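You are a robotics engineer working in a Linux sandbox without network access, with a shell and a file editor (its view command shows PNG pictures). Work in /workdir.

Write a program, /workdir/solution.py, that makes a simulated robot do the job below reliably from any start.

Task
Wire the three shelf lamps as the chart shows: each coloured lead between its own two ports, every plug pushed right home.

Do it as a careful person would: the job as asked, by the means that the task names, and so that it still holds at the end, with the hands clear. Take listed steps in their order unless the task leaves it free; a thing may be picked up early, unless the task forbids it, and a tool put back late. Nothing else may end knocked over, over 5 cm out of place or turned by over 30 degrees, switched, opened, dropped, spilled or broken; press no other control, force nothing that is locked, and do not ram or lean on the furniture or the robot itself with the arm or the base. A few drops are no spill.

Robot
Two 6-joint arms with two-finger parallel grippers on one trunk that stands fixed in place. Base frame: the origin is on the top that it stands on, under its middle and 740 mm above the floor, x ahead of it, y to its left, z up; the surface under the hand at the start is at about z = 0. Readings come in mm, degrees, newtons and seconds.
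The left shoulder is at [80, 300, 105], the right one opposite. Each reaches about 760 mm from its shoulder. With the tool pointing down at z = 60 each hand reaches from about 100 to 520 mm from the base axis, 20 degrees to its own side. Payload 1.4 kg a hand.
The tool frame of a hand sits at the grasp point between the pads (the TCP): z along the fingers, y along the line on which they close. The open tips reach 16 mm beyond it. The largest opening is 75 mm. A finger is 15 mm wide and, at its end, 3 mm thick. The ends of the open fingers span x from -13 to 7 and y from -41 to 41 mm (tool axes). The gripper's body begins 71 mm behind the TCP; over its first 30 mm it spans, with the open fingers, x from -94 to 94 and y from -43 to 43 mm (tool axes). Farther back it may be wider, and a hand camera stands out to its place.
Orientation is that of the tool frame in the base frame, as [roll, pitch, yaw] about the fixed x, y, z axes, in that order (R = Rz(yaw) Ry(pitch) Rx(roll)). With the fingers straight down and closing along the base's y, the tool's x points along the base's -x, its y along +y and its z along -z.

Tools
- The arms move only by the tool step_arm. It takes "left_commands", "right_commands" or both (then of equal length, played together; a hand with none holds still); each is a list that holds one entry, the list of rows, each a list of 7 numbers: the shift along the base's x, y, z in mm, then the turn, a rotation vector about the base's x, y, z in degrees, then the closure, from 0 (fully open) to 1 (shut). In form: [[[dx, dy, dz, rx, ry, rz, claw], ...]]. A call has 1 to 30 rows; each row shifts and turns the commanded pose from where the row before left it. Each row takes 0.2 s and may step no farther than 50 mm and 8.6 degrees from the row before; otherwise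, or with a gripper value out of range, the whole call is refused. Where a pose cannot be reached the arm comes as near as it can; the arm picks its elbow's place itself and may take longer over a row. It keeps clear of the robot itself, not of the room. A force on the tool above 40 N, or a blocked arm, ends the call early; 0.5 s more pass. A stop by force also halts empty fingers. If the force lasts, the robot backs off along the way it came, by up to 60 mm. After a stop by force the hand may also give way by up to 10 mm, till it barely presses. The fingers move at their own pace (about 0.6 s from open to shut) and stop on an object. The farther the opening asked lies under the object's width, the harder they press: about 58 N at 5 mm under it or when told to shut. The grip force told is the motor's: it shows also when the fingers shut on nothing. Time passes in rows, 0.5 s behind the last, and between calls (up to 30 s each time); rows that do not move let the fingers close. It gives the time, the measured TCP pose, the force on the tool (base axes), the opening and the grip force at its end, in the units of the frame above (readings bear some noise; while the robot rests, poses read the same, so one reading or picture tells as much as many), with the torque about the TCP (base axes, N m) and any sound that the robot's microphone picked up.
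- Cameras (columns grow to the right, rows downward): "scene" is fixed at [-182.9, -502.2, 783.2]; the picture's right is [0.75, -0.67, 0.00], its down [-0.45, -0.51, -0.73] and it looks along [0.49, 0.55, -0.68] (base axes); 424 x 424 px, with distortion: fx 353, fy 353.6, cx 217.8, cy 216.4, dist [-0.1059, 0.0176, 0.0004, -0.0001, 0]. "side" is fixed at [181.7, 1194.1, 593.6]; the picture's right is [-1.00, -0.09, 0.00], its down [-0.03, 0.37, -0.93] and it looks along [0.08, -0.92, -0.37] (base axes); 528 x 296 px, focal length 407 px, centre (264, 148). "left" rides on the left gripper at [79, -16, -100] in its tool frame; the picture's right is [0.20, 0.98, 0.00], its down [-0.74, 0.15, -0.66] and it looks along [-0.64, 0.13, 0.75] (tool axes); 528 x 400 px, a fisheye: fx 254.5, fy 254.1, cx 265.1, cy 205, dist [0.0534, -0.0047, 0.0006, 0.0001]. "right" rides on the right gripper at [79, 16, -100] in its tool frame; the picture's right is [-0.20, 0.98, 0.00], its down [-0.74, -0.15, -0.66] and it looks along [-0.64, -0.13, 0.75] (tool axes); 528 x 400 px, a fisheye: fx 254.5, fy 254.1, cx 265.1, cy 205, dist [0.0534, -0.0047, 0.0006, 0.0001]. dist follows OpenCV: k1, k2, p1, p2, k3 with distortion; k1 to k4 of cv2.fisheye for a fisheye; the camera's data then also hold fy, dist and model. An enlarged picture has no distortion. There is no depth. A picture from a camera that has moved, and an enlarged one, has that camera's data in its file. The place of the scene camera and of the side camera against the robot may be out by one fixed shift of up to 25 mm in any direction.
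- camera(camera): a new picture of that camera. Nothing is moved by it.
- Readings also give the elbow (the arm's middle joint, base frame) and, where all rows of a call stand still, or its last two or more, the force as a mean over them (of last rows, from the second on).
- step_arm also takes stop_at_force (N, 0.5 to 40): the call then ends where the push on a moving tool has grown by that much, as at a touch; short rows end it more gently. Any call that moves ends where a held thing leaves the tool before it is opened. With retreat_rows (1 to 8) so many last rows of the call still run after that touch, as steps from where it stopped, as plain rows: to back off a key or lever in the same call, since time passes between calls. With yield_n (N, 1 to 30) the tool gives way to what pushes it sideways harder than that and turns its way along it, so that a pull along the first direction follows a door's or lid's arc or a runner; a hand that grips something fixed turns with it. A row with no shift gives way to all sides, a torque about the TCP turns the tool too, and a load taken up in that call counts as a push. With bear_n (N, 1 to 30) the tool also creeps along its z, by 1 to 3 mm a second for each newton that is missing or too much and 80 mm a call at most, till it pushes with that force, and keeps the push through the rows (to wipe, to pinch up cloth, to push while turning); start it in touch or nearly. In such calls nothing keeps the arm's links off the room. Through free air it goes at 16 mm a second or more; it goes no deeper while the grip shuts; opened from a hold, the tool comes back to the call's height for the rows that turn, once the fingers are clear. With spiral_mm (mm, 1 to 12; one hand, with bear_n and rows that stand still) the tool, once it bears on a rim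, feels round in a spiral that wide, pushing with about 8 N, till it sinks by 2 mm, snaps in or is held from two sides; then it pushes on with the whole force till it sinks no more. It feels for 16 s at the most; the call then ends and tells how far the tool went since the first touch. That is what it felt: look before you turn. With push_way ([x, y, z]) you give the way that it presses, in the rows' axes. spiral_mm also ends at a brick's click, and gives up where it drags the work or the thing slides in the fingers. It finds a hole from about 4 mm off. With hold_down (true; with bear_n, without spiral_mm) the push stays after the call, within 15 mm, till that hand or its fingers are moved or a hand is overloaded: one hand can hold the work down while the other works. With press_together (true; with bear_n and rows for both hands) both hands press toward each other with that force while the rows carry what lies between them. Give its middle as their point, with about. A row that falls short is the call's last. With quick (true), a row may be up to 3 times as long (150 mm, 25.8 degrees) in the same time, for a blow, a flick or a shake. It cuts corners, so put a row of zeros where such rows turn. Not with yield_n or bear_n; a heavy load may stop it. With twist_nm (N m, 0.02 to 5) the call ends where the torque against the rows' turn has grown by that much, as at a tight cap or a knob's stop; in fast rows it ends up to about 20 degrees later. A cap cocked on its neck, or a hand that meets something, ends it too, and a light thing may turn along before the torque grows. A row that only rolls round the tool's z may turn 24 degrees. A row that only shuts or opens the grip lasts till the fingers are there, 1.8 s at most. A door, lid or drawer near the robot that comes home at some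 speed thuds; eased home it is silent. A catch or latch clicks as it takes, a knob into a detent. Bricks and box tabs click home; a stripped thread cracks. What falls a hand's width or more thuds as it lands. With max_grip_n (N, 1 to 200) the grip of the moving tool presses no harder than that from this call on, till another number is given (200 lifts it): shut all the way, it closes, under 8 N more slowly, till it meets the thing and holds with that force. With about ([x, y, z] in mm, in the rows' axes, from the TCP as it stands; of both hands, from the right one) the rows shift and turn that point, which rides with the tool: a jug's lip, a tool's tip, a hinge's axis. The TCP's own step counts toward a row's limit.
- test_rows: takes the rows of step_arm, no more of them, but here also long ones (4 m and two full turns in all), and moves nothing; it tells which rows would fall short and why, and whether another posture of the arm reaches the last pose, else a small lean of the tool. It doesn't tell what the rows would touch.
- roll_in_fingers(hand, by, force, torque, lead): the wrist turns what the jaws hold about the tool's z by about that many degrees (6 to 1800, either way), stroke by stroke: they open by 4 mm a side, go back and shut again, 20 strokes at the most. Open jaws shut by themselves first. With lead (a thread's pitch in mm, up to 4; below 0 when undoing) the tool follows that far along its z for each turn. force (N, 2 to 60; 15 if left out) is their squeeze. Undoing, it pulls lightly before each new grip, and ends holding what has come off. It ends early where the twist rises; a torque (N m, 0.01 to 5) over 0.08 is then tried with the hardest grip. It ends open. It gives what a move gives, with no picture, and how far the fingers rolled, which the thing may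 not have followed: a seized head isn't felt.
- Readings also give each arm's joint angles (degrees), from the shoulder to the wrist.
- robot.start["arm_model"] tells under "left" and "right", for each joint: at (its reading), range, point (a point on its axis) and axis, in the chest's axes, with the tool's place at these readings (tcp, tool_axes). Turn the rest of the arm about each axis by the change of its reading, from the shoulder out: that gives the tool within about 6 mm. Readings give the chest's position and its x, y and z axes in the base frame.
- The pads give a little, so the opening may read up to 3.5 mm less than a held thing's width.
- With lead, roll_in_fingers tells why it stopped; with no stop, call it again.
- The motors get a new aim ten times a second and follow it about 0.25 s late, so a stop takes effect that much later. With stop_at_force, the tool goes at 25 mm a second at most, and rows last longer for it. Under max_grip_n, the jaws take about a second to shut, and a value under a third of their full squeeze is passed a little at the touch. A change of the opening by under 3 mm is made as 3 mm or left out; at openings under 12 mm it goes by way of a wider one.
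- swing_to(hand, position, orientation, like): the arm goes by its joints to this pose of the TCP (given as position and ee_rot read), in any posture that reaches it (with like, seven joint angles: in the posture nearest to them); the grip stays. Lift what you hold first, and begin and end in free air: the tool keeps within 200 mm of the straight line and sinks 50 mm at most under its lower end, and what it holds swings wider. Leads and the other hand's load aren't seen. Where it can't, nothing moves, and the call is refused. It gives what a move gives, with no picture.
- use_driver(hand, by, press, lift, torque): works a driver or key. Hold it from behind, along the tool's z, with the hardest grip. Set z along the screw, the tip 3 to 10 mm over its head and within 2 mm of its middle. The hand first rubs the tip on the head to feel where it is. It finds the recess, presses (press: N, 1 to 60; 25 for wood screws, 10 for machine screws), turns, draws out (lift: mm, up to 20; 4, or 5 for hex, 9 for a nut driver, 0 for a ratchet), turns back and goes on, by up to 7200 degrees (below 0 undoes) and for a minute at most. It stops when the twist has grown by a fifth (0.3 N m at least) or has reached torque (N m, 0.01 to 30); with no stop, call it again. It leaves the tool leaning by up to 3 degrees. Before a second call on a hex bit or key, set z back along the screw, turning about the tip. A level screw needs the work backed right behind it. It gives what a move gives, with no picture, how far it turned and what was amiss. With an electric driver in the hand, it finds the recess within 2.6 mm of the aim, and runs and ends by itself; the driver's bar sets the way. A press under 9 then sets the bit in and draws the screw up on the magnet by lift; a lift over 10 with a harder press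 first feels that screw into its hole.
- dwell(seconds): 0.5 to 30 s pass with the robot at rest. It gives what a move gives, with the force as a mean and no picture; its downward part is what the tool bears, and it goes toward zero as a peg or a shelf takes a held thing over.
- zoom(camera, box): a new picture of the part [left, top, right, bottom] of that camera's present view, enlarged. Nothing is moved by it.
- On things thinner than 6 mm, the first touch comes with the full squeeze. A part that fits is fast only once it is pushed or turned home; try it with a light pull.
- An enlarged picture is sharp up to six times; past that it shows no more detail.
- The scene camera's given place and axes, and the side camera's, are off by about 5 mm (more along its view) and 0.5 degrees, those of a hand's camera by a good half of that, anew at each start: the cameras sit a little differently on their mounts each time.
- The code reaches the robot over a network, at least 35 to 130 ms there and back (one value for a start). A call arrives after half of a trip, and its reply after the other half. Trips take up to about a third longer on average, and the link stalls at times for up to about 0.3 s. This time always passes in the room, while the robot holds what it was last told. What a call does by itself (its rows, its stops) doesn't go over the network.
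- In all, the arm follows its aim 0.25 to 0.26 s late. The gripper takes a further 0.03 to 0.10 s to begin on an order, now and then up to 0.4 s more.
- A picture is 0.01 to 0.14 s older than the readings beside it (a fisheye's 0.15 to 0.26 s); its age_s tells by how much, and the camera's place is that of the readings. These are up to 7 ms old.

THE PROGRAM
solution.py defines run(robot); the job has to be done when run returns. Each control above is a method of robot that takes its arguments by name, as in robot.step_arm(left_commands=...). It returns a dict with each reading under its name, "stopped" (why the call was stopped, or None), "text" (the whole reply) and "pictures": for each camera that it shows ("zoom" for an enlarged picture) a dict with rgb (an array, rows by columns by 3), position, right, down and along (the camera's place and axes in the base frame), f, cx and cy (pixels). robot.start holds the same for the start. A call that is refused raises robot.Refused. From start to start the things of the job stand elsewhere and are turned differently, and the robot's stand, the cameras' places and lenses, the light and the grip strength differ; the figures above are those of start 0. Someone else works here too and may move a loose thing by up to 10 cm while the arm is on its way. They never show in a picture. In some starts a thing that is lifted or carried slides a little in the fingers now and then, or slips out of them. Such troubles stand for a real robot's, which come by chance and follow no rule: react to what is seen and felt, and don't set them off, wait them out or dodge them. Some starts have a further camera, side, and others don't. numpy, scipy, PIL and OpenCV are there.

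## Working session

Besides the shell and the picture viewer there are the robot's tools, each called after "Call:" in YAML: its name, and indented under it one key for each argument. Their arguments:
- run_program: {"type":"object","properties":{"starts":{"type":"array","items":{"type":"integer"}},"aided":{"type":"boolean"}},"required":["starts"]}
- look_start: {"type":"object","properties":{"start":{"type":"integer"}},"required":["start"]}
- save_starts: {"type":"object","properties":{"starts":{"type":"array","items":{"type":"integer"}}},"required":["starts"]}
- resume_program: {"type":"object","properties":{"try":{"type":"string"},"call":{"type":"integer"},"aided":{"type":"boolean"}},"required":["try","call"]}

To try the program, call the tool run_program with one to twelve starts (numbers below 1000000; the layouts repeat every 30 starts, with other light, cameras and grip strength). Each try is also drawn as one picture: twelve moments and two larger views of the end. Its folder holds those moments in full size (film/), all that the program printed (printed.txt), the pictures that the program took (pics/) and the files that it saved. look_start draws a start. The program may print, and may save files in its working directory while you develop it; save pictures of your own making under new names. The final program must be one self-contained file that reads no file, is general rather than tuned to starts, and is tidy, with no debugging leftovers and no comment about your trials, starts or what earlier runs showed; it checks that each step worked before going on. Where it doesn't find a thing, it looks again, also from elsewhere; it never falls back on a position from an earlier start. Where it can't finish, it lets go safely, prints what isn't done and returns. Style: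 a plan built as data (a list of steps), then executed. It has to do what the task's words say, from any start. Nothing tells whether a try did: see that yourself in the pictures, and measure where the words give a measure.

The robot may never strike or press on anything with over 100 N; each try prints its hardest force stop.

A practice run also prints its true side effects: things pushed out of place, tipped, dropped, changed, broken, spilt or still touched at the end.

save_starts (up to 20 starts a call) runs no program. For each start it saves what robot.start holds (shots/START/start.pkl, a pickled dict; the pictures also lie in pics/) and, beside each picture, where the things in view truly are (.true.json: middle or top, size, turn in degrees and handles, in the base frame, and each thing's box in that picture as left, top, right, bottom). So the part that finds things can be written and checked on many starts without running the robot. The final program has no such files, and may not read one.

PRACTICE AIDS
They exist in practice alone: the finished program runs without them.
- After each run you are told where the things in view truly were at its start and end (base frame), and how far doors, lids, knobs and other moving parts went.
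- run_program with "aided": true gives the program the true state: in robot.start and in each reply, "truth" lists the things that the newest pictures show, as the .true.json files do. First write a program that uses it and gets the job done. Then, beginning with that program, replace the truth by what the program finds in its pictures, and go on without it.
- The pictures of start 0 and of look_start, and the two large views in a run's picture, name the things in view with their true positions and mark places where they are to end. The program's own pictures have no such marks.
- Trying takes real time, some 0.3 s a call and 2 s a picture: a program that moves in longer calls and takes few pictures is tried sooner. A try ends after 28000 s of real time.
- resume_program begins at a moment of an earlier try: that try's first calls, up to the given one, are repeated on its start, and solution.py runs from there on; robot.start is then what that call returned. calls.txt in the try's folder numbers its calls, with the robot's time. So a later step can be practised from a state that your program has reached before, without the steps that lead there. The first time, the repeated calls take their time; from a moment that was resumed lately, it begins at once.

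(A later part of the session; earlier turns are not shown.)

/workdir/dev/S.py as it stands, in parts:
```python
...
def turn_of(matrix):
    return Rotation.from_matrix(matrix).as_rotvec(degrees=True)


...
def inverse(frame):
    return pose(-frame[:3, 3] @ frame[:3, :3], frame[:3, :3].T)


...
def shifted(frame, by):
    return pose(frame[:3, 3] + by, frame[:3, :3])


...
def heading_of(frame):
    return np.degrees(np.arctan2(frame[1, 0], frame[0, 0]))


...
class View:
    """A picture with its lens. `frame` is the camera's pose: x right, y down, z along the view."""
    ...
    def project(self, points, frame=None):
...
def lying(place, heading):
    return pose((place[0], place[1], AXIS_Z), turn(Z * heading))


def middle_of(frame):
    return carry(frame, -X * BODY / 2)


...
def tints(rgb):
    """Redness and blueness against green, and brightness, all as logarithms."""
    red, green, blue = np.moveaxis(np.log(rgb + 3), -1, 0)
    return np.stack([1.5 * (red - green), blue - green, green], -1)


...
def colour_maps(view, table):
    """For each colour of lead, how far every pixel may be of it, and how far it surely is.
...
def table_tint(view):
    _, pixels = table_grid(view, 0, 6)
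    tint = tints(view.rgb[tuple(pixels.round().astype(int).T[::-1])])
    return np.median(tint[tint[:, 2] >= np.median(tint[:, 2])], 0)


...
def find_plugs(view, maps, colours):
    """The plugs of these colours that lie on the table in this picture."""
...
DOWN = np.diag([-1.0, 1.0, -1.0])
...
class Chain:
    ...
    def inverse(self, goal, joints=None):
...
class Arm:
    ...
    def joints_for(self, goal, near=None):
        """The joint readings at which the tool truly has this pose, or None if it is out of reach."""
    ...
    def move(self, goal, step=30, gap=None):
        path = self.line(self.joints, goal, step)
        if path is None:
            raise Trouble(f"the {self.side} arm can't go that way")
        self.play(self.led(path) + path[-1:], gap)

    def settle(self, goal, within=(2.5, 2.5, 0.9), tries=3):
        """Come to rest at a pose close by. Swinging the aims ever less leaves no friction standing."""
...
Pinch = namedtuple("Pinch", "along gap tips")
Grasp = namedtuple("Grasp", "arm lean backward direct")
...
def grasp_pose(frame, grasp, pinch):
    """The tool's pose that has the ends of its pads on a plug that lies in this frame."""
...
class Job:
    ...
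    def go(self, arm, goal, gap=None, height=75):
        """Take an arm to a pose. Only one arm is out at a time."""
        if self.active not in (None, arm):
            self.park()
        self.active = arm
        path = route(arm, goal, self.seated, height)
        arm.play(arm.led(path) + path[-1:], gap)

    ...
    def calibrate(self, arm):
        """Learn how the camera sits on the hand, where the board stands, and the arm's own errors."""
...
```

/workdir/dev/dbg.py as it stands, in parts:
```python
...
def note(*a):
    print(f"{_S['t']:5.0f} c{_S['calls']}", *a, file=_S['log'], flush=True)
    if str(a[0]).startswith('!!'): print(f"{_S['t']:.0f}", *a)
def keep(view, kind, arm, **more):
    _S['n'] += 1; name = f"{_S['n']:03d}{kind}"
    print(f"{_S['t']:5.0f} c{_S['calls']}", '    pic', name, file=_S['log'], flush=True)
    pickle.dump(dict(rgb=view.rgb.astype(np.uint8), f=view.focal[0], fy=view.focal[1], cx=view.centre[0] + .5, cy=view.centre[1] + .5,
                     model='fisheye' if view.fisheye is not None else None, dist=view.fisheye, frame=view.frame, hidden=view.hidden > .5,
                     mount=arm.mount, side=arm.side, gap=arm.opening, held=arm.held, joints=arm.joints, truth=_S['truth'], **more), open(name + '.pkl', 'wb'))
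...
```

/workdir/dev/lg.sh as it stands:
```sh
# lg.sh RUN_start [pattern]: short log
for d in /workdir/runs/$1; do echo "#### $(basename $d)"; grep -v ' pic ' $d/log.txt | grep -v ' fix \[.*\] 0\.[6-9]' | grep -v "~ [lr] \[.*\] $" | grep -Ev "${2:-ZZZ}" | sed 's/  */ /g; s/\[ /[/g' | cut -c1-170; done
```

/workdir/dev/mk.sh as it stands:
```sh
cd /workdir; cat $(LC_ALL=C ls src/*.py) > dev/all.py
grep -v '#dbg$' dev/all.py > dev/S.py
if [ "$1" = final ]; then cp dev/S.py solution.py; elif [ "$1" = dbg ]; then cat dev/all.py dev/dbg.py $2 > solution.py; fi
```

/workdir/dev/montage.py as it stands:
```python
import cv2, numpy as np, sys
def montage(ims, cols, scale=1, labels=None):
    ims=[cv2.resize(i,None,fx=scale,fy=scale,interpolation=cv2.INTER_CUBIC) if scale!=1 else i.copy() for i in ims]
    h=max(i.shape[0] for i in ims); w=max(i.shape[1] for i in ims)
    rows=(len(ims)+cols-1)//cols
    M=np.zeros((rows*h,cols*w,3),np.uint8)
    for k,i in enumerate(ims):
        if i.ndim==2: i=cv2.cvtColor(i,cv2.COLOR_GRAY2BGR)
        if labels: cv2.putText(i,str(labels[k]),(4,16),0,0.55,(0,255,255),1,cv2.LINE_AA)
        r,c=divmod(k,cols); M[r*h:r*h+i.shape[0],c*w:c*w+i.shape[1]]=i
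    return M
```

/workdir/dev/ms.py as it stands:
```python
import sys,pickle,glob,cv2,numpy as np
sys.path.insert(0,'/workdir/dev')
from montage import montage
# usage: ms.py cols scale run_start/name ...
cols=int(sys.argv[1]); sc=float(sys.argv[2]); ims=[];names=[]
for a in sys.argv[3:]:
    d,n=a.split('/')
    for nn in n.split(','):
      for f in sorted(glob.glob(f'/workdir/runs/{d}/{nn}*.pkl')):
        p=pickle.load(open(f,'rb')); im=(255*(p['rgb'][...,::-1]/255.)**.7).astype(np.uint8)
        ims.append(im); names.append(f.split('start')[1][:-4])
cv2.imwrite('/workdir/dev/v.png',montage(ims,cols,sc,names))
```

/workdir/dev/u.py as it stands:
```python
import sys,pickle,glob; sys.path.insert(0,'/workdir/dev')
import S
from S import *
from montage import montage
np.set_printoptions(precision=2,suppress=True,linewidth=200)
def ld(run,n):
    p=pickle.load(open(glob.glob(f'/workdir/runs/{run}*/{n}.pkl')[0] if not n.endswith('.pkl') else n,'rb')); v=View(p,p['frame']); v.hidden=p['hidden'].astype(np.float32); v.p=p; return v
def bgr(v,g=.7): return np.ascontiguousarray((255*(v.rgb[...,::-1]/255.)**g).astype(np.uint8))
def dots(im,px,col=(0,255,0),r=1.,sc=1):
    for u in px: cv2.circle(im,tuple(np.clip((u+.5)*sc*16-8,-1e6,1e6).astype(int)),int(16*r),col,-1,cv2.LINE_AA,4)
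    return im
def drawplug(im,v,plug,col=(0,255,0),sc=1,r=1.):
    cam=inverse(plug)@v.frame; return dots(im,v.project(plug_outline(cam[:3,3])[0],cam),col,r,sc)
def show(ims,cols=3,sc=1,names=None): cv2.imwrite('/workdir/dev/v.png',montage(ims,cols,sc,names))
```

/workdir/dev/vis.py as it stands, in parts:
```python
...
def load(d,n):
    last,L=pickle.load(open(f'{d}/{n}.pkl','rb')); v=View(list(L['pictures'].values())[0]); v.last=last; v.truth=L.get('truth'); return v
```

View /workdir/dev/v.png

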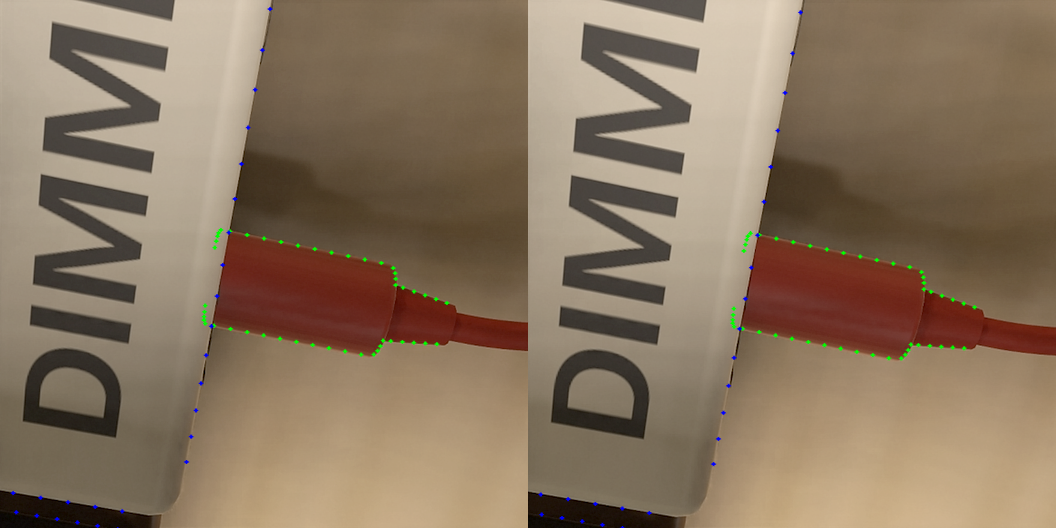

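```bash
cd /workdir && sh dev/lg.sh '017_start7' 'seen| line | push |eased|touch|hover| top |snap|errors|mount' | sed -n '14,200p' | cut -c1-140; grep -n "pic" runs/017_start7/log.txt | awk '{print $3,$NF}' | tr '\n' ' ' | cut -c400-2400
```

```text
 113 c68 hold [-0.9 -0.1 0.1 -0. 1.5 -1. ] 0.9
 127 c76 == yellow white lamp pout:7.2 diin:2.9 diut:7.8 brmp:7.4 spin:4.4 sp 1:2.1 sp 2:3.4 whmp:2.0
 130 c79 grasp ('right', (35.0, False, True)) Pinch(along=16, gap=28.0, tips=2.5) 0.0
 142 c87 down [2.5 -2.2 -0.1] plug [-2.1 0.3 0.9 0. 0.7 -0.6] 0.93
 144 c88 shut 11.4
 144 c88 draw out 8.0
 152 c94 hold [2.3 -0.1 -0.7 -0. -0.5 0.3] 0.76
 168 c103 == yellow splitter 1 pout:7.2 diin:2.9 diut:7.8 brmp:7.4 spin:4.4 sp 1:0.1 sp 2:3.4
 179 c112 grasp ('right', (35.0, False, True)) Pinch(along=19, gap=28.0, tips=5.3) 6.9
 195 c121 down [1.4 0.6 1.5] plug [3.1 -0.6 -1.9 0. -0.4 -0.1] 0.91
 196 c122 shut 11.4
 196 c122 draw out 27.0
 201 c124 ~ r [-60.7 -70.3 47.1] F [-0.5, -2.8, 1.0] ['heard: pop']
 209 c129 hold [-3.7 -1.2 1.7 -0. 1.2 -3.6] 0.81
 236 c142 == red dimmer in pout:7.2 diin:2.9 diut:7.8 brmp:7.4 spin:4.4 sp 2:3.4
 242 c146 grasp ('left', (35.0, False, True)) Pinch(along=16, gap=28.0, tips=2.5) 0.0
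 255 c154 down [0.7 1.5 0.7] plug [-0.3 0.9 -0.5 -0. 0.6 0.5] 0.95
 256 c155 shut 11.4
 263 c160 hold [1.1 0.5 -0.1 -0. -0.5 1. ] 1.0
 280 c169 == blue dimmer out pout:5.2 diut:2.6 brmp:7.6 spin:3.2 sp 2:3.4
 282 c172 grasp ('left', (35.0, False, True)) Pinch(along=16, gap=28.0, tips=2.5) 0.0
 292 c179 down [2.4 0.4 0.4] plug [0.5 -0. -0.7 0. 0.3 -0.3] 0.86
 294 c180 shut 11.4
 301 c185 hold [-1.2 0.2 0.3 -0. 0.2 0.5] 1.0
 315 c193 == red power out pout:0.0 brmp:7.6 spin:1.0 sp 2:3.4
 318 c196 grasp ('left', (35.0, False, True)) Pinch(along=16, gap=28.0, tips=2.5) 0.0
 334 c205 down [1.3 0.3 0.4] plug [-0.3 0.3 -0.6 -0. 1.1 0.2] 0.98
 336 c206 shut 11.4
 347 c212 hold [1.6 0.5 -0.3 -0. -1.3 0.5] 1.0
 358 c219 == blue splitter in brmp:2.4 spin:-0.3 sp 2:2.2
 361 c222 grasp ('left', (35.0, False, True)) Pinch(along=16, gap=28.0, tips=2.5) 0.0
 378 c231 down [4. 0.2 1.6] plug [2.3 1.2 -1.3 -0. 0.4 -0.2] 0.89
 379 c232 shut 11.8
 379 c232 draw out 7.0
 391 c239 hold [-0.8 0.1 0.6 -0. 0.1 -0.5] 1.0
 407 c248 == black splitter 2 brmp:2.4 sp 2:2.2
 413 c252 grasp ('right', (35.0, False, True)) Pinch(along=16, gap=28.0, tips=2.5) 0.0
 431 c261 down [3.5 1.5 -0.9] plug [5.9 -1.7 -1.1 -0. -0.9 0.4] 0.82
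 432 c262 shut 11.4
 442 c268 hold [-1.2 -0.5 0.5 0. -0.1 -0.1] 0.55
 467 c281 == black brass lamp brmp:-0.1
 470 c284 grasp ('left', (35.0, False, True)) Pinch(along=16, gap=28.0, tips=2.5) 0.0
 489 c293 down [-0.5 -0.7 -0.3] plug [-1.7 1.1 0.6 -0. -0.1 -0. ] 0.95
 490 c294 shut 11.4
 498 c299 hold [0.7 -0.6 1.8 0. -4.1 -2.2] 0.86
 498 c299 !! the black plug has slid too far in the fingers
 505 c303 == black brass lamp brmp:10.0
 572 c339 drag [-113.9 65.8] -140.29222079969406 [-63.2 -30.1 0. ]
 592 c346 shut 5.7
 666 c385 drag [-168.3 37.5] 49.03708891612784 [-61.6 -33.3 0. ]
 684 c392 shut 11.8
 758 c433 drag [-213.5 -1.6] 70.1320880149688 [-50.2 -48.8 0. ]
 777 c440 shut 11.4
 848 c477 drag [-249.1 -50.6] 94.68078827972096 [-23.7 -65.9 0. ]
 864 c484 shut 1.5
 869 c487 !! the black plug could not be taken
 872 c489 == black brass lamp brmp:5.0
 876 c492 grasp ('left', (20, True, False)) Pinch(along=16, gap=28.0, tips=2.5) 0.0
 881 c494 drag [-243.1 -121.4] 93.88348886890128 [-33.9 -61.2 -0. ]
 898 c501 shut 1.1
 907 c507 grasp ('left', (20, True, False)) Pinch(along=16, gap=28.0, tips=2.5) 0.0
 912 c509 fix [-1.2 -0.4 -1. 0.4 0.4 0.4] 0.57 0
 918 c514 down [2.3 -2.5 0.7] plug [1.2 0.3 1. -0. 0.5 0.2] 0.8
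 920 c515 shut 11.4
 920 c515 lay [-110. 40.] 29.999999999999996
 924 c516 ~ l [-123. 23.8 18.8] F [0.1, 0.1, 2.1] ['stopped in row 16 (left hand): the force on the tool passed its limit at 40 N (the readi
 924 c516 !! the left arm did not get there: stopped in row 16 (left hand): the force on the tool passed its limit at 40 N (the readings are
 927 c518 == black brass lamp brmp:10.7
 944 c525 grasp ('left', (35.0, False, True)) Pinch(along=16, gap=28.0, tips=2.5) 0.0
 955 c532 down [-0.8 1.2 -0.3] plug [-2. 1. 0.5 -0. -0.1 0.4] 0.93
 956 c533 shut 11.4
 964 c538 hold [1.6 0.6 0.1 -0. -2.2 0.2] 0.95
 c115 045v c121 046g c128 047w c129 048h c141 049w c142 050s c145 051w c146 052t c148 053w c149 054v c154 055g c159 056w c160 057h c168 058w c169 059s c171 060w c172 061t c174 062w c175 063v c179 064g c184 065w c185 066h c192 067w c193 068s c195 069w c196 070t c198 071w c199 072v c205 073g c211 074w c212 075h c218 076w c219 077s c221 078w c222 079t c224 080w c225 081v c231 082g c238 083w c239 084h c247 085w c248 086s c251 087w c252 088t c254 089w c255 090v c261 091g c267 092w c268 093h c280 094w c281 095s c283 096w c284 097t c287 098w c288 099v c293 100g c298 101w c299 102h c306 103w c309 104w c311 105w c314 106w c317 107w c319 108w c322 109w c325 110w c328 111w c331 112w c334 113w c336 114w c339 115w c341 116w c351 117w c353 118w c356 119w c359 120w c362 121w c365 122w c367 123w c370 124w c372 125w c375 126w c377 127w c380 128w c382 129w c385 130w c387 131w c397 132w c399 133w c401 134w c404 135w c407 136w c410 137w c413 138w c415 139w c418 140w c420 141w c423 142w c425 143w c428 144w c430 145w c433 146w c435 147w c446 148w c449 149w c452 150w c455 151w c458 152w c460 153w c463 154w c465 155w c468 156w c470 157w c473 158w c475 159w c477 160w c479 161w c491 162w c492 163t c494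 164w c496 165w c506 166w c507 167t c509 168w c510 169v c514 170g c521 171w c524 172w c525 173t c527 174w c528 175v c532 176g c537 177w c538 178h c545 179w c546 180s 
```

```bash
cd /workdir/dev && python3 ms.py 3 1 017_start7/043w,044w,046g,047w,048h,102h,103w,104w,115w
```

```text
(no output)
```

View /workdir/dev/v.png

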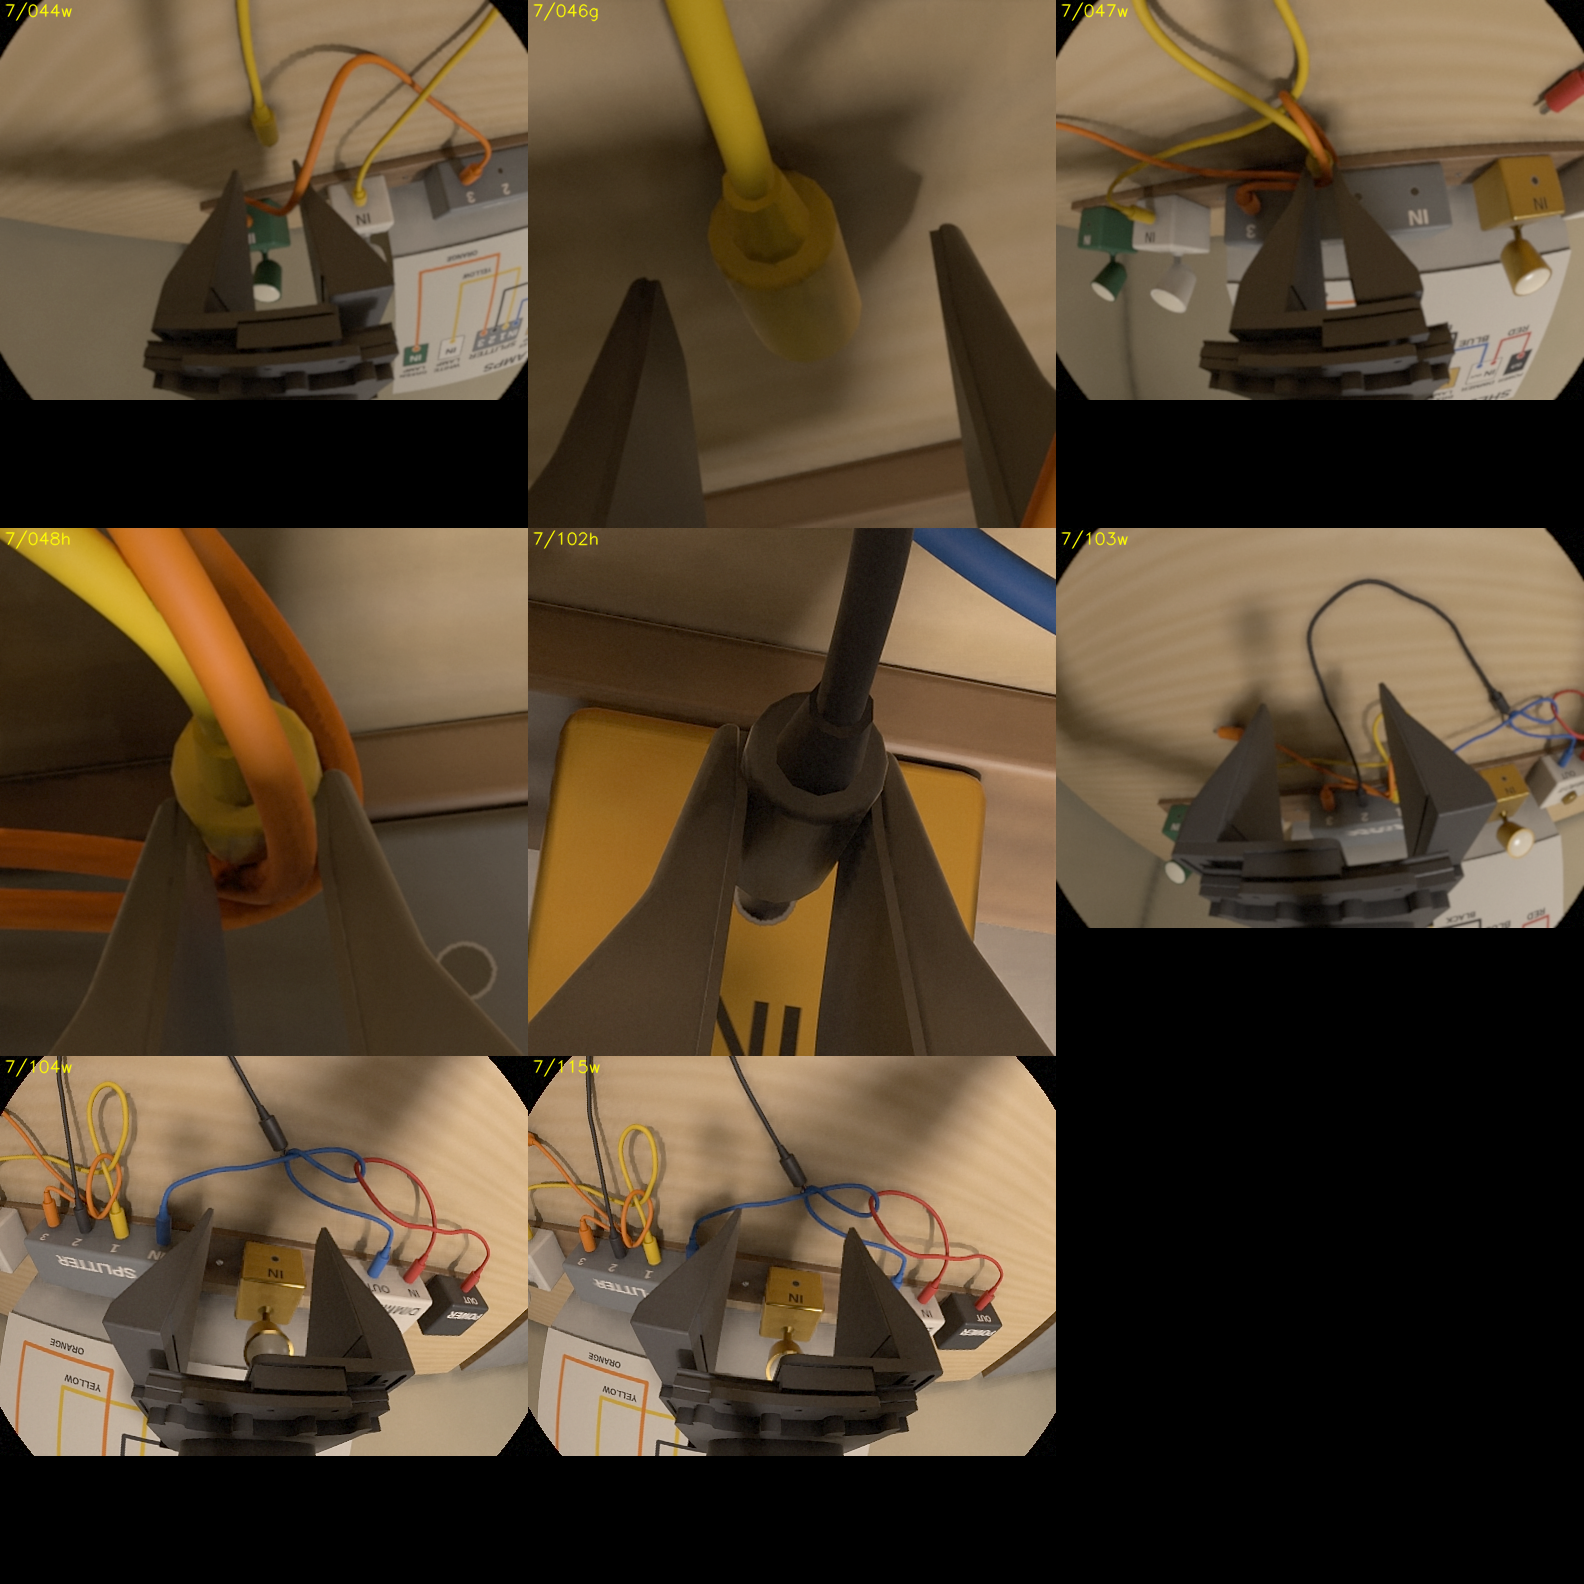

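```bash
cd /workdir/dev && cat > t14.py <<'E'
from u import *
ims=[]
for n in ('104w','115w','096w'):
    v=ld('017_start7',n); t=table_tint(v); v.maps=colour_maps(v,t)
    T=[o for o in v.p['truth'] if 'black barrel' in o['name']] if isinstance(v.p['truth'],list) else [o for o in v.p['truth']['things'] if 'black barrel' in o['name']]
    print(n,t,[(o['centre'],o['yaw']) for o in T],[(p.colour,p.middle,round(p.score,2)) for p in find_plugs(v,v.maps,['black'])])
    for o in T:
        if o['centre'][2]<20:
            c=np.array(o['centre'])-[440.5,25,0]; px=v.project(c).astype(int)
            tint=tints(cv2.GaussianBlur(v.rgb,(0,0),.8))-t
            print('  rgb',v.rgb[px[1],px[0]-5:px[0]+6:2].tolist(),'\n  tint',tint[px[1],px[0]-5:px[0]+6:2].round(2).tolist())
            b=(slice(max(0,px[1]-50),px[1]+50),slice(px[0]-50,px[0]+50))
            for im in (bgr(v),np.dstack([v.maps['black'][...,0]]*3)*255,np.dstack([v.maps['black'][...,1]]*3)*255):
                ims.append(cv2.resize(im[b].astype(np.uint8),(300,300),interpolation=cv2.INTER_NEAREST))
show(ims,3,1)
E
python3 t14.py
```

```text
104w [ 0.38 -0.38  4.91] [([340.0, 103.0, 7.0], -52.0), ([427.0, -55.0, 34.0], -90.0)] []
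  rgb [[23.0, 17.0, 14.0], [26.0, 20.0, 18.0], [38.0, 32.0, 29.0], [51.0, 45.0, 41.0], [38.0, 32.0, 29.0], [25.0, 20.0, 16.0]] 
  tint [[-0.05000000074505806, 0.18000000715255737, -1.8899999856948853], [-0.07000000029802322, 0.25999999046325684, -1.7200000286102295], [-0.1599999964237213, 0.28999999165534973, -1.3300000429153442], [-0.1899999976158142, 0.28999999165534973, -1.090000033378601], [-0.15000000596046448, 0.2800000011920929, -1.350000023841858], [-0.07000000029802322, 0.20000000298023224, -1.7599999904632568]]
115w [ 0.38 -0.38  4.94] [([340.0, 103.0, 7.0], -52.0), ([427.0, -55.0, 34.0], -90.0)] [('black', array([-99.58,  77.99,   6.5 ]), np.float64(0.88))]
  rgb [[22.0, 17.0, 14.0], [28.0, 23.0, 20.0], [38.0, 33.0, 30.0], [40.0, 36.0, 32.0], [30.0, 24.0, 21.0], [22.0, 18.0, 13.0]] 
  tint [[-0.05000000074505806, 0.20999999344348907, -1.909999966621399], [-0.12999999523162842, 0.25, -1.690000057220459], [-0.17000000178813934, 0.28999999165534973, -1.399999976158142], [-0.20000000298023224, 0.27000001072883606, -1.3200000524520874], [-0.10999999940395355, 0.23999999463558197, -1.6100000143051147], [-0.07000000029802322, 0.10999999940395355, -1.9199999570846558]]
096w [ 0.35 -0.37  4.75] [([283.0, 35.0, 7.0], -50.0), ([427.0, -55.0, 34.0], -90.0)] [('black', array([-156.06,    9.65,    6.5 ]), np.float64(0.94))]
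  rgb [[39.0, 35.0, 32.0], [53.0, 48.0, 45.0], [68.0, 63.0, 60.0], [71.0, 65.0, 61.0], [60.0, 54.0, 51.0], [44.0, 40.0, 37.0]] 
  tint [[-0.20000000298023224, 0.28999999165534973, -1.0800000429153442], [-0.20999999344348907, 0.3100000023841858, -0.8199999928474426], [-0.23000000417232513, 0.3199999928474426, -0.6100000143051147], [-0.2199999988079071, 0.3100000023841858, -0.5799999833106995], [-0.20999999344348907, 0.3100000023841858, -0.7200000286102295], [-0.20000000298023224, 0.30000001192092896, -0.9599999785423279]]
```

View /workdir/dev/v.png

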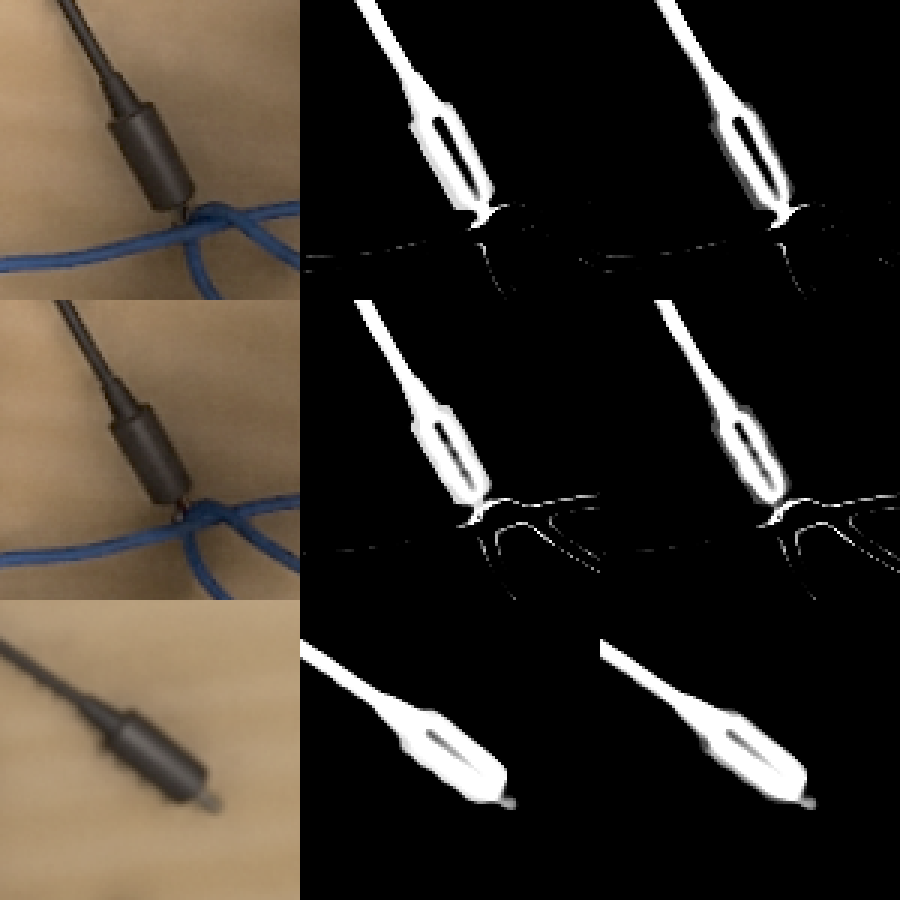

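```bash
cd /workdir && grep -E "c(28[7-9]|29[0-7]|30[2-9]|31[0-2]) " runs/017_start0/log.txt | sed 's/  */ /g' | cut -c1-200; cd dev; python3 - <<'E'
from u import *
for n in ('100w','101v','102g','105w','106v','107g','108w','109h'):
    v=ld('017_start0',n); p=v.p; print(n,p['joints'],(v.frame@inverse(p['mount']))[:3,3], p.get('plug',np.eye(4))[:3,3], heading_of(p.get('plug',np.eye(4))))
for n in ('101w','102h','170g'):
    v=ld('017_start7',n); p=v.p; print(n,p['joints'],(v.frame@inverse(p['mount']))[:3,3])
E
python3 ms.py 3 1 017_start0/100w,102g,107g
```

```text
 495 c287 pic 099t
 495 c287 top [ 0.1 0.3 -0. 0. -0. 0.2] 0.98 0
 495 c287 grasp ('right', (35.0, False, True)) Pinch(along=16, gap=28.0, tips=2.5) 0.0
 500 c289 fix [-3.5 -1.6 -1.5 -0. 0.5 0.4] 0.65 1
 500 c289 pic 100w
 500 c290 pic 101v
 500 c290 hover [ 0.5 -0.1 0. -0. 0. 0. ] 0.75
 514 c296 pic 102g
 514 c296 down [ 1.4 20.2 0.8] plug [-0.6 2.4 0. -0. 1.2 12. ] 0.19
 515 c297 shut 0.0
 515 c297 !! the fingers did not shut on the black plug alone
 521 c302 pic 104t
 521 c302 top [-0.1 0.1 -0. -0. -0. 0.1] 0.93 0
 521 c302 grasp ('right', (35.0, False, True)) Pinch(along=16, gap=28.0, tips=2.5) 0.0
 526 c304 fix [-1.4 -1.4 -0.6 0.1 0.3 0.6] 0.8 0
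 526 c304 pic 105w
 526 c305 pic 106v
 526 c305 hover [ 0.9 -0.4 0. 0. -0. 0.4] 0.84
 539 c311 pic 107g
 539 c311 down [ -6. -14.3 -0.3] plug [ 0.3 -0.1 0.6 -0. -1.3 -2.6] 0.14
 541 c312 shut 11.6
100w [ 53.02   1.62 123.69  55.35 120.45  98.3 ] [-185.   -141.79   37.88] [0. 0. 0.] 0.0
101v [ 53.02   1.62 123.69  55.35 120.45  98.3 ] [-185.   -141.79   37.88] [-163.38 -171.79    6.5 ] -39.894586727303306
102g [ 53.1    2.71 127.32  47.93 121.26  97.72] [-179.08 -137.23   19.5 ] [-162.39 -169.43    6.51] -27.86680301674656
105w [ 51.12   1.32 126.08  64.71 122.99 107.33] [-199.6  -187.97   35.45] [0. 0. 0.] 0.0
106v [ 51.12   1.32 126.08  64.71 122.99 107.33] [-199.6  -187.97   35.45] [-176.65 -190.82    6.5 ] -49.682918972748645
107g [ 51.59   2.64 129.18  59.47 124.33 107.55] [-197.   -187.93   18.46] [-176.66 -190.87    7.13] -52.45291168198259
108w [ 41.06  17.14 108.06  23.65 112.18  38.52] [-36.22 -73.78  42.6 ] [0. 0. 0.] 0.0
109h [ 41.06  17.14 108.06  23.65 112.18  38.52] [-36.22 -73.78  42.6 ] [-20.38 -73.83  32.11] 0.5371124857842018
101w [ 33.37   7.67 118.64  21.8  110.07  29.28] [-45.74  99.    46.67]
102h [ 33.37   7.67 118.64  21.8  110.07  29.28] [-45.74  99.    46.67]
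170g [ 71.    14.43 112.82  31.3   87.79  -9.68] [-260.13  -63.37   19.97]
```

View /workdir/dev/v.png

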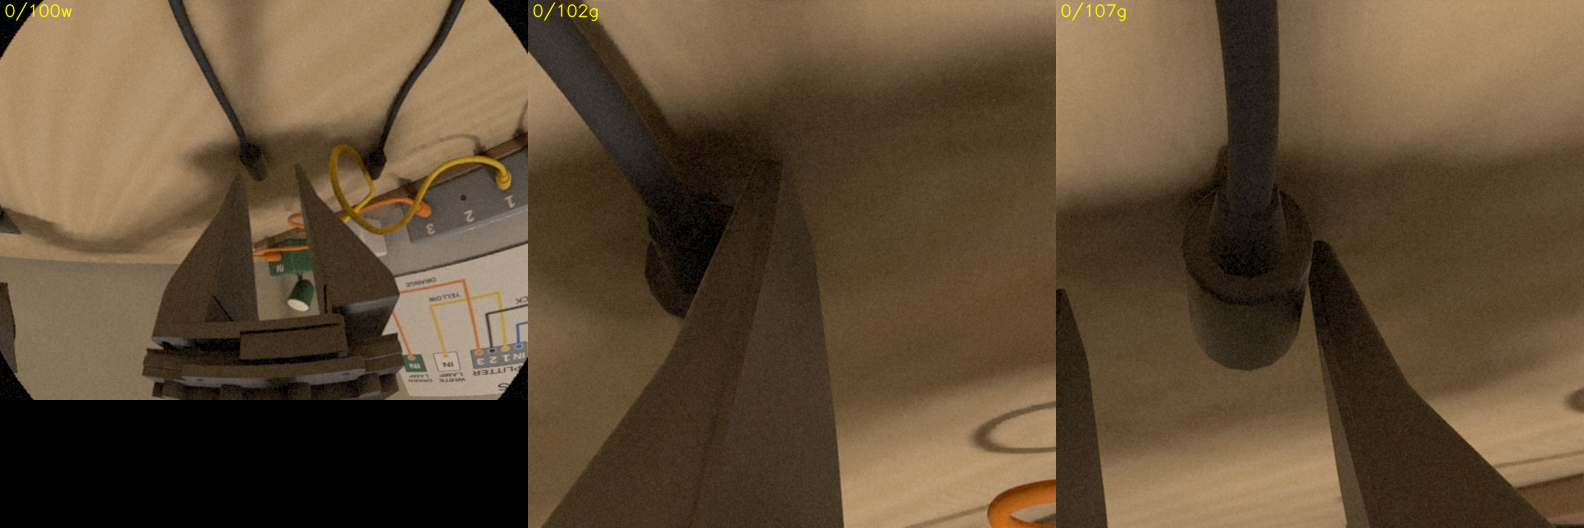

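```bash
cd /workdir && grep -rh "joints allow" runs/*/printed.txt runs/*/log.txt 2>/dev/null | head -3 | cut -c1-600; cat > dev/x4.py <<'E'

def _run(robot):
    job = Job(robot)
    arm = job.arms[1]
    job.calibrate(arm)
    def tell(tag, goal):
        want = arm.joints_for(goal, arm.joints)
        note(tag, arm.tool()[:3, 3] - goal[:3, 3], 'dq', arm.joints - want, 'q', arm.joints, 'bias', arm.bias, 'F', arm.reply['right_contact_force'],
             [l for l in arm.reply['text'].split('\n') if not l.startswith(('right_', 'chest', 'left_', 'time'))])
    for place, heading in (((-163.4, -171.8), -40), ((-176.65, -190.8), -49.7), ((-200, -120), -20), ((-200, -60), 0), ((-200, -60), 30)):
        tool = shifted(grasp_pose(lying(place, heading), Grasp(arm, 35, False, True), Pinch(16, 28, 2.5)), Z * 20)
        try:
            job.go(arm, shifted(tool, Z * 25), 28, 60)
            tell('hover', shifted(tool, Z * 25))
            arm.move(shifted(tool, Z * 2), 6)
            tell('down', shifted(tool, Z * 2))
            for k in range(2):
                arm.settle(tool, tries=1)
                tell('settle', tool)
        except Trouble as t:
            note('trouble', t)
    keep(View(robot.camera(camera='scene')['pictures']['scene']), 'c', arm)
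E
sh dev/mk.sh dbg dev/x4.py
```

```text
left joints allow a turn about the tool's z of: [140.0, -110.0]
dict_keys(['stopped', 'text', 'time', 'left_position', 'left_ee_rot', 'left_contact_force', 'left_wrist_torque', 'left_finger_gap', 'left_finger_force', 'left_joint angles', 'left_elbow', 'right_position', 'right_ee_rot', 'right_contact_force', 'right_wrist_torque', 'right_finger_gap', 'right_finger_force', 'right_joint angles', 'right_elbow', "left joints allow a turn about the tool's z of", 'chest position', 'chest axes', 'truth', 'pictures'])
left joints allow a turn about the tool's z of: [160.0, -80.0]
```

Call:
run_program:
  starts: [0]

```text
start 0: the program ran to its end; ended at 73 s after 31 calls; force stops 0; side effects: none; picture: runs/020_start0/film.png
truly, at the start (base frame, mm): red lead middle [256.0, 151.0, 3.0]; red barrel plug middle [349.0, 230.0, 7.0], turned -71.0 degrees; red barrel plug middle [378.0, 145.0, 7.0], turned -71.0 degrees; blue lead middle [191.0, 348.0, 3.0]; blue barrel plug middle [313.0, 355.0, 7.0], turned -109.0 degrees; blue barrel plug middle [284.0, 269.0, 7.0], turned -109.0 degrees; yellow lead middle [240.0, -303.0, 3.0]; yellow barrel plug middle [362.0, -291.0, 7.0], turned -106.0 degrees; yellow barrel plug middle [337.0, -378.0, 7.0], turned -106.0 degrees; black lead middle [187.0, 9.0, 4.0]; black barrel plug middle [309.0, -5.0, 7.0], turned -116.0 degrees; black barrel plug middle [267.0, -83.0, 7.0], turned -118.0 degrees; orange lead middle [273.0, -13.0, 3.0]; orange barrel plug middle [389.0, 28.0, 7.0], turned -93.0 degrees; orange barrel plug middle [385.0, -62.0, 7.0], turned -93.0 degrees; wiring chart middle [633.0, -34.0, 178.0], turned -92.0 degrees
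truly, at the end (base frame, mm): red lead middle [256.0, 151.0, 3.0]; red barrel plug middle [349.0, 230.0, 7.0], turned -71.0 degrees; red barrel plug middle [378.0, 145.0, 7.0], turned -71.0 degrees; blue lead middle [191.0, 348.0, 3.0]; blue barrel plug middle [313.0, 355.0, 7.0], turned -109.0 degrees; blue barrel plug middle [284.0, 269.0, 7.0], turned -109.0 degrees; yellow lead middle [240.0, -303.0, 3.0]; yellow barrel plug middle [362.0, -291.0, 7.0], turned -106.0 degrees; yellow barrel plug middle [337.0, -378.0, 7.0], turned -106.0 degrees; black lead middle [187.0, 9.0, 4.0]; black barrel plug middle [309.0, -5.0, 7.0], turned -116.0 degrees; black barrel plug middle [267.0, -83.0, 7.0], turned -118.0 degrees; orange lead middle [273.0, -13.0, 3.0]; orange barrel plug middle [389.0, 28.0, 7.0], turned -93.0 degrees; orange barrel plug middle [385.0, -62.0, 7.0], turned -93.0 degrees; wiring chart middle [633.0, -34.0, 178.0], turned -92.0 degrees
```

```bash
cd /workdir && grep -v " pic \| fix \|seen" runs/020*/log.txt | sed 's/  */ /g' | cut -c1-420
```

```text
 0 c0 right board [-433.9 -31.5] 0.79
 6 c2 right mount [-2.1 -0.8 8.3 0.3 -0.1 -0.4] 0.9
 19 c10 right errors [-4.6 8.6 0. 0.4 0.4 -0.5 0.7 0.6 -3.1 1.1 0.4 -0.4 0.1 0.2 -1.2 0.2 -0.1 -0.2]
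 23 c11 hover [-3. 1. -2.3] dq [ 0.1 -0.1 0.4 -0.4 -0.9 -0.7] q [ 52.7 -1.5 122.1 60.8 123.4 96.2] bias [0. 0. 0. 0. 0. 0.] F [-0.5, -2.2, -1.9] ["right joints allow a turn about the tool's z of: [20.0, -230.0]"]
 24 c12 down [-2.7 -1.7 2.4] dq [-0.1 -0.6 -0.1 0.9 -0.6 -0.2] q [ 52.5 -0.4 125.4 56.5 123.7 96.6] bias [0. 0. 0. 0. 0. 0.] F [-0.4, 0.9, 0.9] ["right joints allow a turn about the tool's z of: [20.0, -230.0]"]
 28 c13 settle [-2.7 -1.6 -3.1] dq [ 0. 0.3 0.4 0.1 -0.4 -0.2] q [ 52.6 0.8 126.1 55.2 123.9 96.7] bias [-0. -0.2 -0.2 -0. 0.2 0.1] F [1.1, -0.1, -0.5] ["right joints allow a turn about the tool's z of: [20.0, -230.0]"]
 31 c14 settle [ 0.5 -0. -0.2] dq [-0.1 -0.1 0.1 -0.3 -0. -0.1] q [ 52.5 0.3 125.9 54.8 124.2 96.7] bias [ 0.1 -0.1 -0.3 0.1 0.2 0.2] F [-0.5, 1.6, 0.0] ["right joints allow a turn about the tool's z of: [20.0, -230.0]"]
 33 c15 hover [ 1.6 0.5 -0.4] dq [ 0.3 0.2 0.1 -0.5 0.7 -0.5] q [ 52.3 -1.6 122.2 66.8 124.2 107.3] bias [ 0.1 -0.1 -0.3 0.1 0.2 0.2] F [-0.2, 1.4, -1.1] ["right joints allow a turn about the tool's z of: [0.0, -240.0]"]
 34 c16 down [ 1.2 -0.7 4.1] dq [ 0.1 -0.4 -0.4 0.7 0.7 0.1] q [ 52.1 -0.4 125.5 62.4 124.1 107.9] bias [ 0.1 -0.1 -0.3 0.1 0.2 0.2] F [-0.5, 1.3, 1.1] ["right joints allow a turn about the tool's z of: [10.0, -240.0]"]
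 38 c17 settle [ 0.4 -1.1 0.6] dq [ 0.1 0. -0. 0.2 0.6 0.1] q [ 52.1 0.2 126.2 61.4 124. 107.9] bias [-0. -0.1 -0.3 -0. -0.1 0.1] F [-1.0, 2.0, -0.4] ["right joints allow a turn about the tool's z of: [10.0, -240.0]"]
 41 c18 settle [1.8 1.3 1.4] dq [ 0.1 -0. -0.3 -0.1 0.3 -0. ] q [ 52.1 0.1 126. 61. 123.8 107.8] bias [-0.1 -0.1 -0.1 0.1 -0.3 0.1] F [-1.0, -0.3, -0.5] ["right joints allow a turn about the tool's z of: [0.0, -240.0]"]
 43 c19 hover [-1.9 -1.5 -2.6] dq [-0.2 0.5 -0. 0.5 -0.7 0.6] q [ 65.4 -2.8 123.4 56.9 123.5 88.9] bias [-0.1 -0.1 -0.1 0.1 -0.3 0.1] F [0.2, 0.6, -1.5] ["right joints allow a turn about the tool's z of: [20.0, -220.0]"]
 45 c20 down [-1.7 -0.5 2.7] dq [-0.2 -0.6 -0.3 0.8 -0.7 0.2] q [ 65.5 -2.1 127. 51.5 123.5 88.5] bias [-0.1 -0.1 -0.1 0.1 -0.3 0.1] F [-0.8, 1.7, 1.4] ["right joints allow a turn about the tool's z of: [20.0, -220.0]"]
 48 c21 settle [-1. -0.1 -0.5] dq [-0.1 0.1 -0.1 0.2 -0.4 0.1] q [ 65.5 -1.3 127.5 50.4 123.8 88.4] bias [-0. -0.2 -0.1 -0. -0. 0.1] F [-0.4, 0.1, -0.6] ["right joints allow a turn about the tool's z of: [20.0, -220.0]"]
 52 c22 settle [-0.5 -0.4 -1. ] dq [-0.1 0.2 -0. 0.1 -0.2 0. ] q [ 65.5 -1.2 127.6 50.3 124. 88.3] bias [ 0. -0.3 -0.1 -0.1 0.1 0.1] F [0.0, 0.4, -1.6] ["right joints allow a turn about the tool's z of: [20.0, -220.0]"]
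 54 c23 hover [ 0.6 -3.7 1.4] dq [ 0. -0.7 0.5 0.4 0.8 0.9] q [ 69.2 -0.7 121.2 45.2 122.6 69.6] bias [ 0. -0.3 -0.1 -0.1 0.1 0.1] F [-1.0, -3.0, -1.0] ["right joints allow a turn about the tool's z of: [40.0, -200.0]"]
 55 c24 down [ 1.3 -0.4 4.6] dq [ 0.1 -0.5 -0.4 0.8 0.7 0.5] q [ 69.3 1.3 124. 40.1 122.4 69.2] bias [ 0. -0.3 -0.1 -0.1 0.1 0.1] F [-0.5, -0.4, 1.1] ["right joints allow a turn about the tool's z of: [40.0, -200.0]"]
 59 c25 settle [0.9 0.2 0.3] dq [ 0. 0.2 -0.3 0.2 0.3 0.1] q [ 69.2 2.2 124.5 39. 122.1 68.9] bias [ 0. -0.4 0.1 -0.2 -0.1 -0. ] F [-0.6, 1.4, 0.2] ["right joints allow a turn about the tool's z of: [40.0, -200.0]"]
 62 c26 settle [ 0.3 -0.6 0.9] dq [ 0. -0.4 0.2 -0.2 0.2 -0.1] q [ 69.2 1.6 125. 38.6 121.9 68.6] bias [ 0. -0.2 -0.1 -0.1 -0.2 0.1] F [0.5, 0.6, -0.2] ["right joints allow a turn about the tool's z of: [40.0, -200.0]"]
 64 c27 hover [0.5 0.4 0.3] dq [ 0.1 0.3 -0.4 0.4 0.4 0.8] q [ 63.5 -10.7 132.1 28.1 108.2 32.9] bias [ 0. -0.2 -0.1 -0.1 -0.2 0.1] F [0.9, 1.6, 0.6] ["right joints allow a turn about the tool's z of: [80.0, -160.0]"]
 66 c28 down [-0.5 -0.3 3.2] dq [ 0.1 -0.4 -0.5 1. 0.3 0.7] q [ 63.6 -9.3 135.9 22.7 108.1 32.8] bias [ 0. -0.2 -0.1 -0.1 -0.2 0.1] F [-1.0, 0.1, 1.5] ["right joints allow a turn about the tool's z of: [80.0, -160.0]"]
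 69 c29 settle [-0.6 -0.3 -0.2] dq [ 0.1 0. -0. 0.2 0.1 0.2] q [ 63.6 -8.8 136.7 21.4 107.9 32.3] bias [-0. -0.2 -0.1 -0.2 -0.2 -0. ] F [-1.3, 0.4, 0.0] ["right joints allow a turn about the tool's z of: [80.0, -160.0]"]
 72 c30 settle [-0.9 1.1 0.5] dq [ 0.2 -0.1 0.1 -0.2 -0. 0.1] q [ 63.7 -8.9 136.8 21. 107.8 32.2] bias [-0.2 -0.1 -0.1 -0.1 -0.2 -0.1] F [0.1, 1.7, -0.1] ["right joints allow a turn about the tool's z of: [80.0, -160.0]"]
```

```bash
cd /workdir/dev && python3 - <<'E'
from u import *
import os
fs=sorted(glob.glob('/workdir/runs/017_start0/*.pkl'))
for k,f in enumerate(fs):
    p=pickle.load(open(f,'rb'))
    if f.endswith('t.pkl'):
        t=p['frame']@inverse(p['mount']); g=middle_of(p['guess'])
        print(os.path.basename(f),p['side'],t[:3,3]-[g[0]+25,g[1],100], turn_of(t[:3,:3]@DOWN.T), p['joints'])
E
grep -E " c(21[4-9]|22[0-9]) " ../runs/017_start0/log.txt | sed 's/  */ /g' | cut -c1-200
```

```text
013t.pkl left [-33.1    0.8   -0.21] [-0.1  -0.87 -0.53] [24.02 26.17 78.2  76.33 91.44 22.43]
022t.pkl left [ 1.33 -6.1   3.77] [ 0.42 -1.99 -0.05] [11.43 21.26 84.23 74.18 92.09 10.23]
027t.pkl left [  1.69 -11.25   1.3 ] [ 0.48 -1.28  0.11] [16.34 15.87 92.06 72.75 92.09 15.44]
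036t.pkl right [-31.48   3.36  -0.  ] [ 0.92 -0.98  0.1 ] [33.11 35.69 63.15 79.24 88.93 36.62]
045t.pkl right [ 4.9  -8.09  1.22] [-0.92 -1.39 -2.09] [-0.42 21.34 84.69 72.28 90.15  5.09]
054t.pkl right [-26.96  -7.42   8.59] [ 3.07 -9.58 43.51] [44.14 47.97 39.32 82.18 89.98  4.18]
063t.pkl right [4.82 6.05 2.41] [ 0.7  -2.01  0.  ] [-13.13  17.65  89.29  71.1   88.36  -9.32]
073t.pkl right [-1.91 -7.38 -0.69] [-1.57  0.73 -1.14] [19.14 17.02 91.13 72.64 90.31 23.85]
080t.pkl left [ 9.17 -1.44  1.7 ] [-0.38 -2.05 -0.72] [ -8.67  13.57  94.92  71.28  90.77 -10.28]
090t.pkl left [6.74 1.56 1.87] [-0.01 -1.99 -0.28] [16.5  18.65 88.13 73.09 91.79 15.21]
099t.pkl right [ 4.25 27.97 -7.36] [ 3.1  -1.01 -0.02] [32.69 11.81 99.14 66.18 87.15 36.74]
104t.pkl right [  8.11   4.57 -10.99] [-3.26  0.57 -0.29] [ 29.53  10.1  102.33  69.48  91.62  33.55]
111t.pkl right [ 18.35 -11.16   2.93] [ 0.27 -2.01 -0.36] [32.77 34.82 63.77 79.07 89.88 36.85]
125t.pkl right [2.62 5.47 6.33] [ 0.69 -1.85  0.66] [31.33 33.5  65.08 79.03 89.33 34.32]
131t.pkl right [-1.2   3.12 -0.12] [ 0.33 -1.17 -0.06] [40.52 30.04 72.01 76.33 89.63 44.32]
 370 c214 shut 11.6
 370 c214 draw out 19.0
 384 c220 fix [-2.1 0.1 1. -0.4 -0.3 -0.6] 0.69 2
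 384 c220 pic 077w
 384 c221 pic 078h
 384 c221 hold [ 3.8 -2.3 -1.1 -0. 2.4 -5.5] 0.74
 384 c221 !! the black plug has slid too far in the fingers
 391 c225 == blue dimmer out diut:1.9 brmp:2.8 spin:2.4 sp 2:4.4
 396 c228 fix [-0.1 0.6 -0.2 -0.1 -0.2 -0. ] 0.86 1
 396 c228 pic 079w
 396 c228 seen blu[-114.5 325.8]-19/0.99 red[-47.4 336.5]-40/0.65
 396 c229 pic 080t
 396 c229 top [-0.2 -0.3 -0. -0. -0. -0.3] 1.0 0
 396 c229 grasp ('left', (35.0, False, True)) Pinch(along=16, gap=28.0, tips=2.5) 0.0
```

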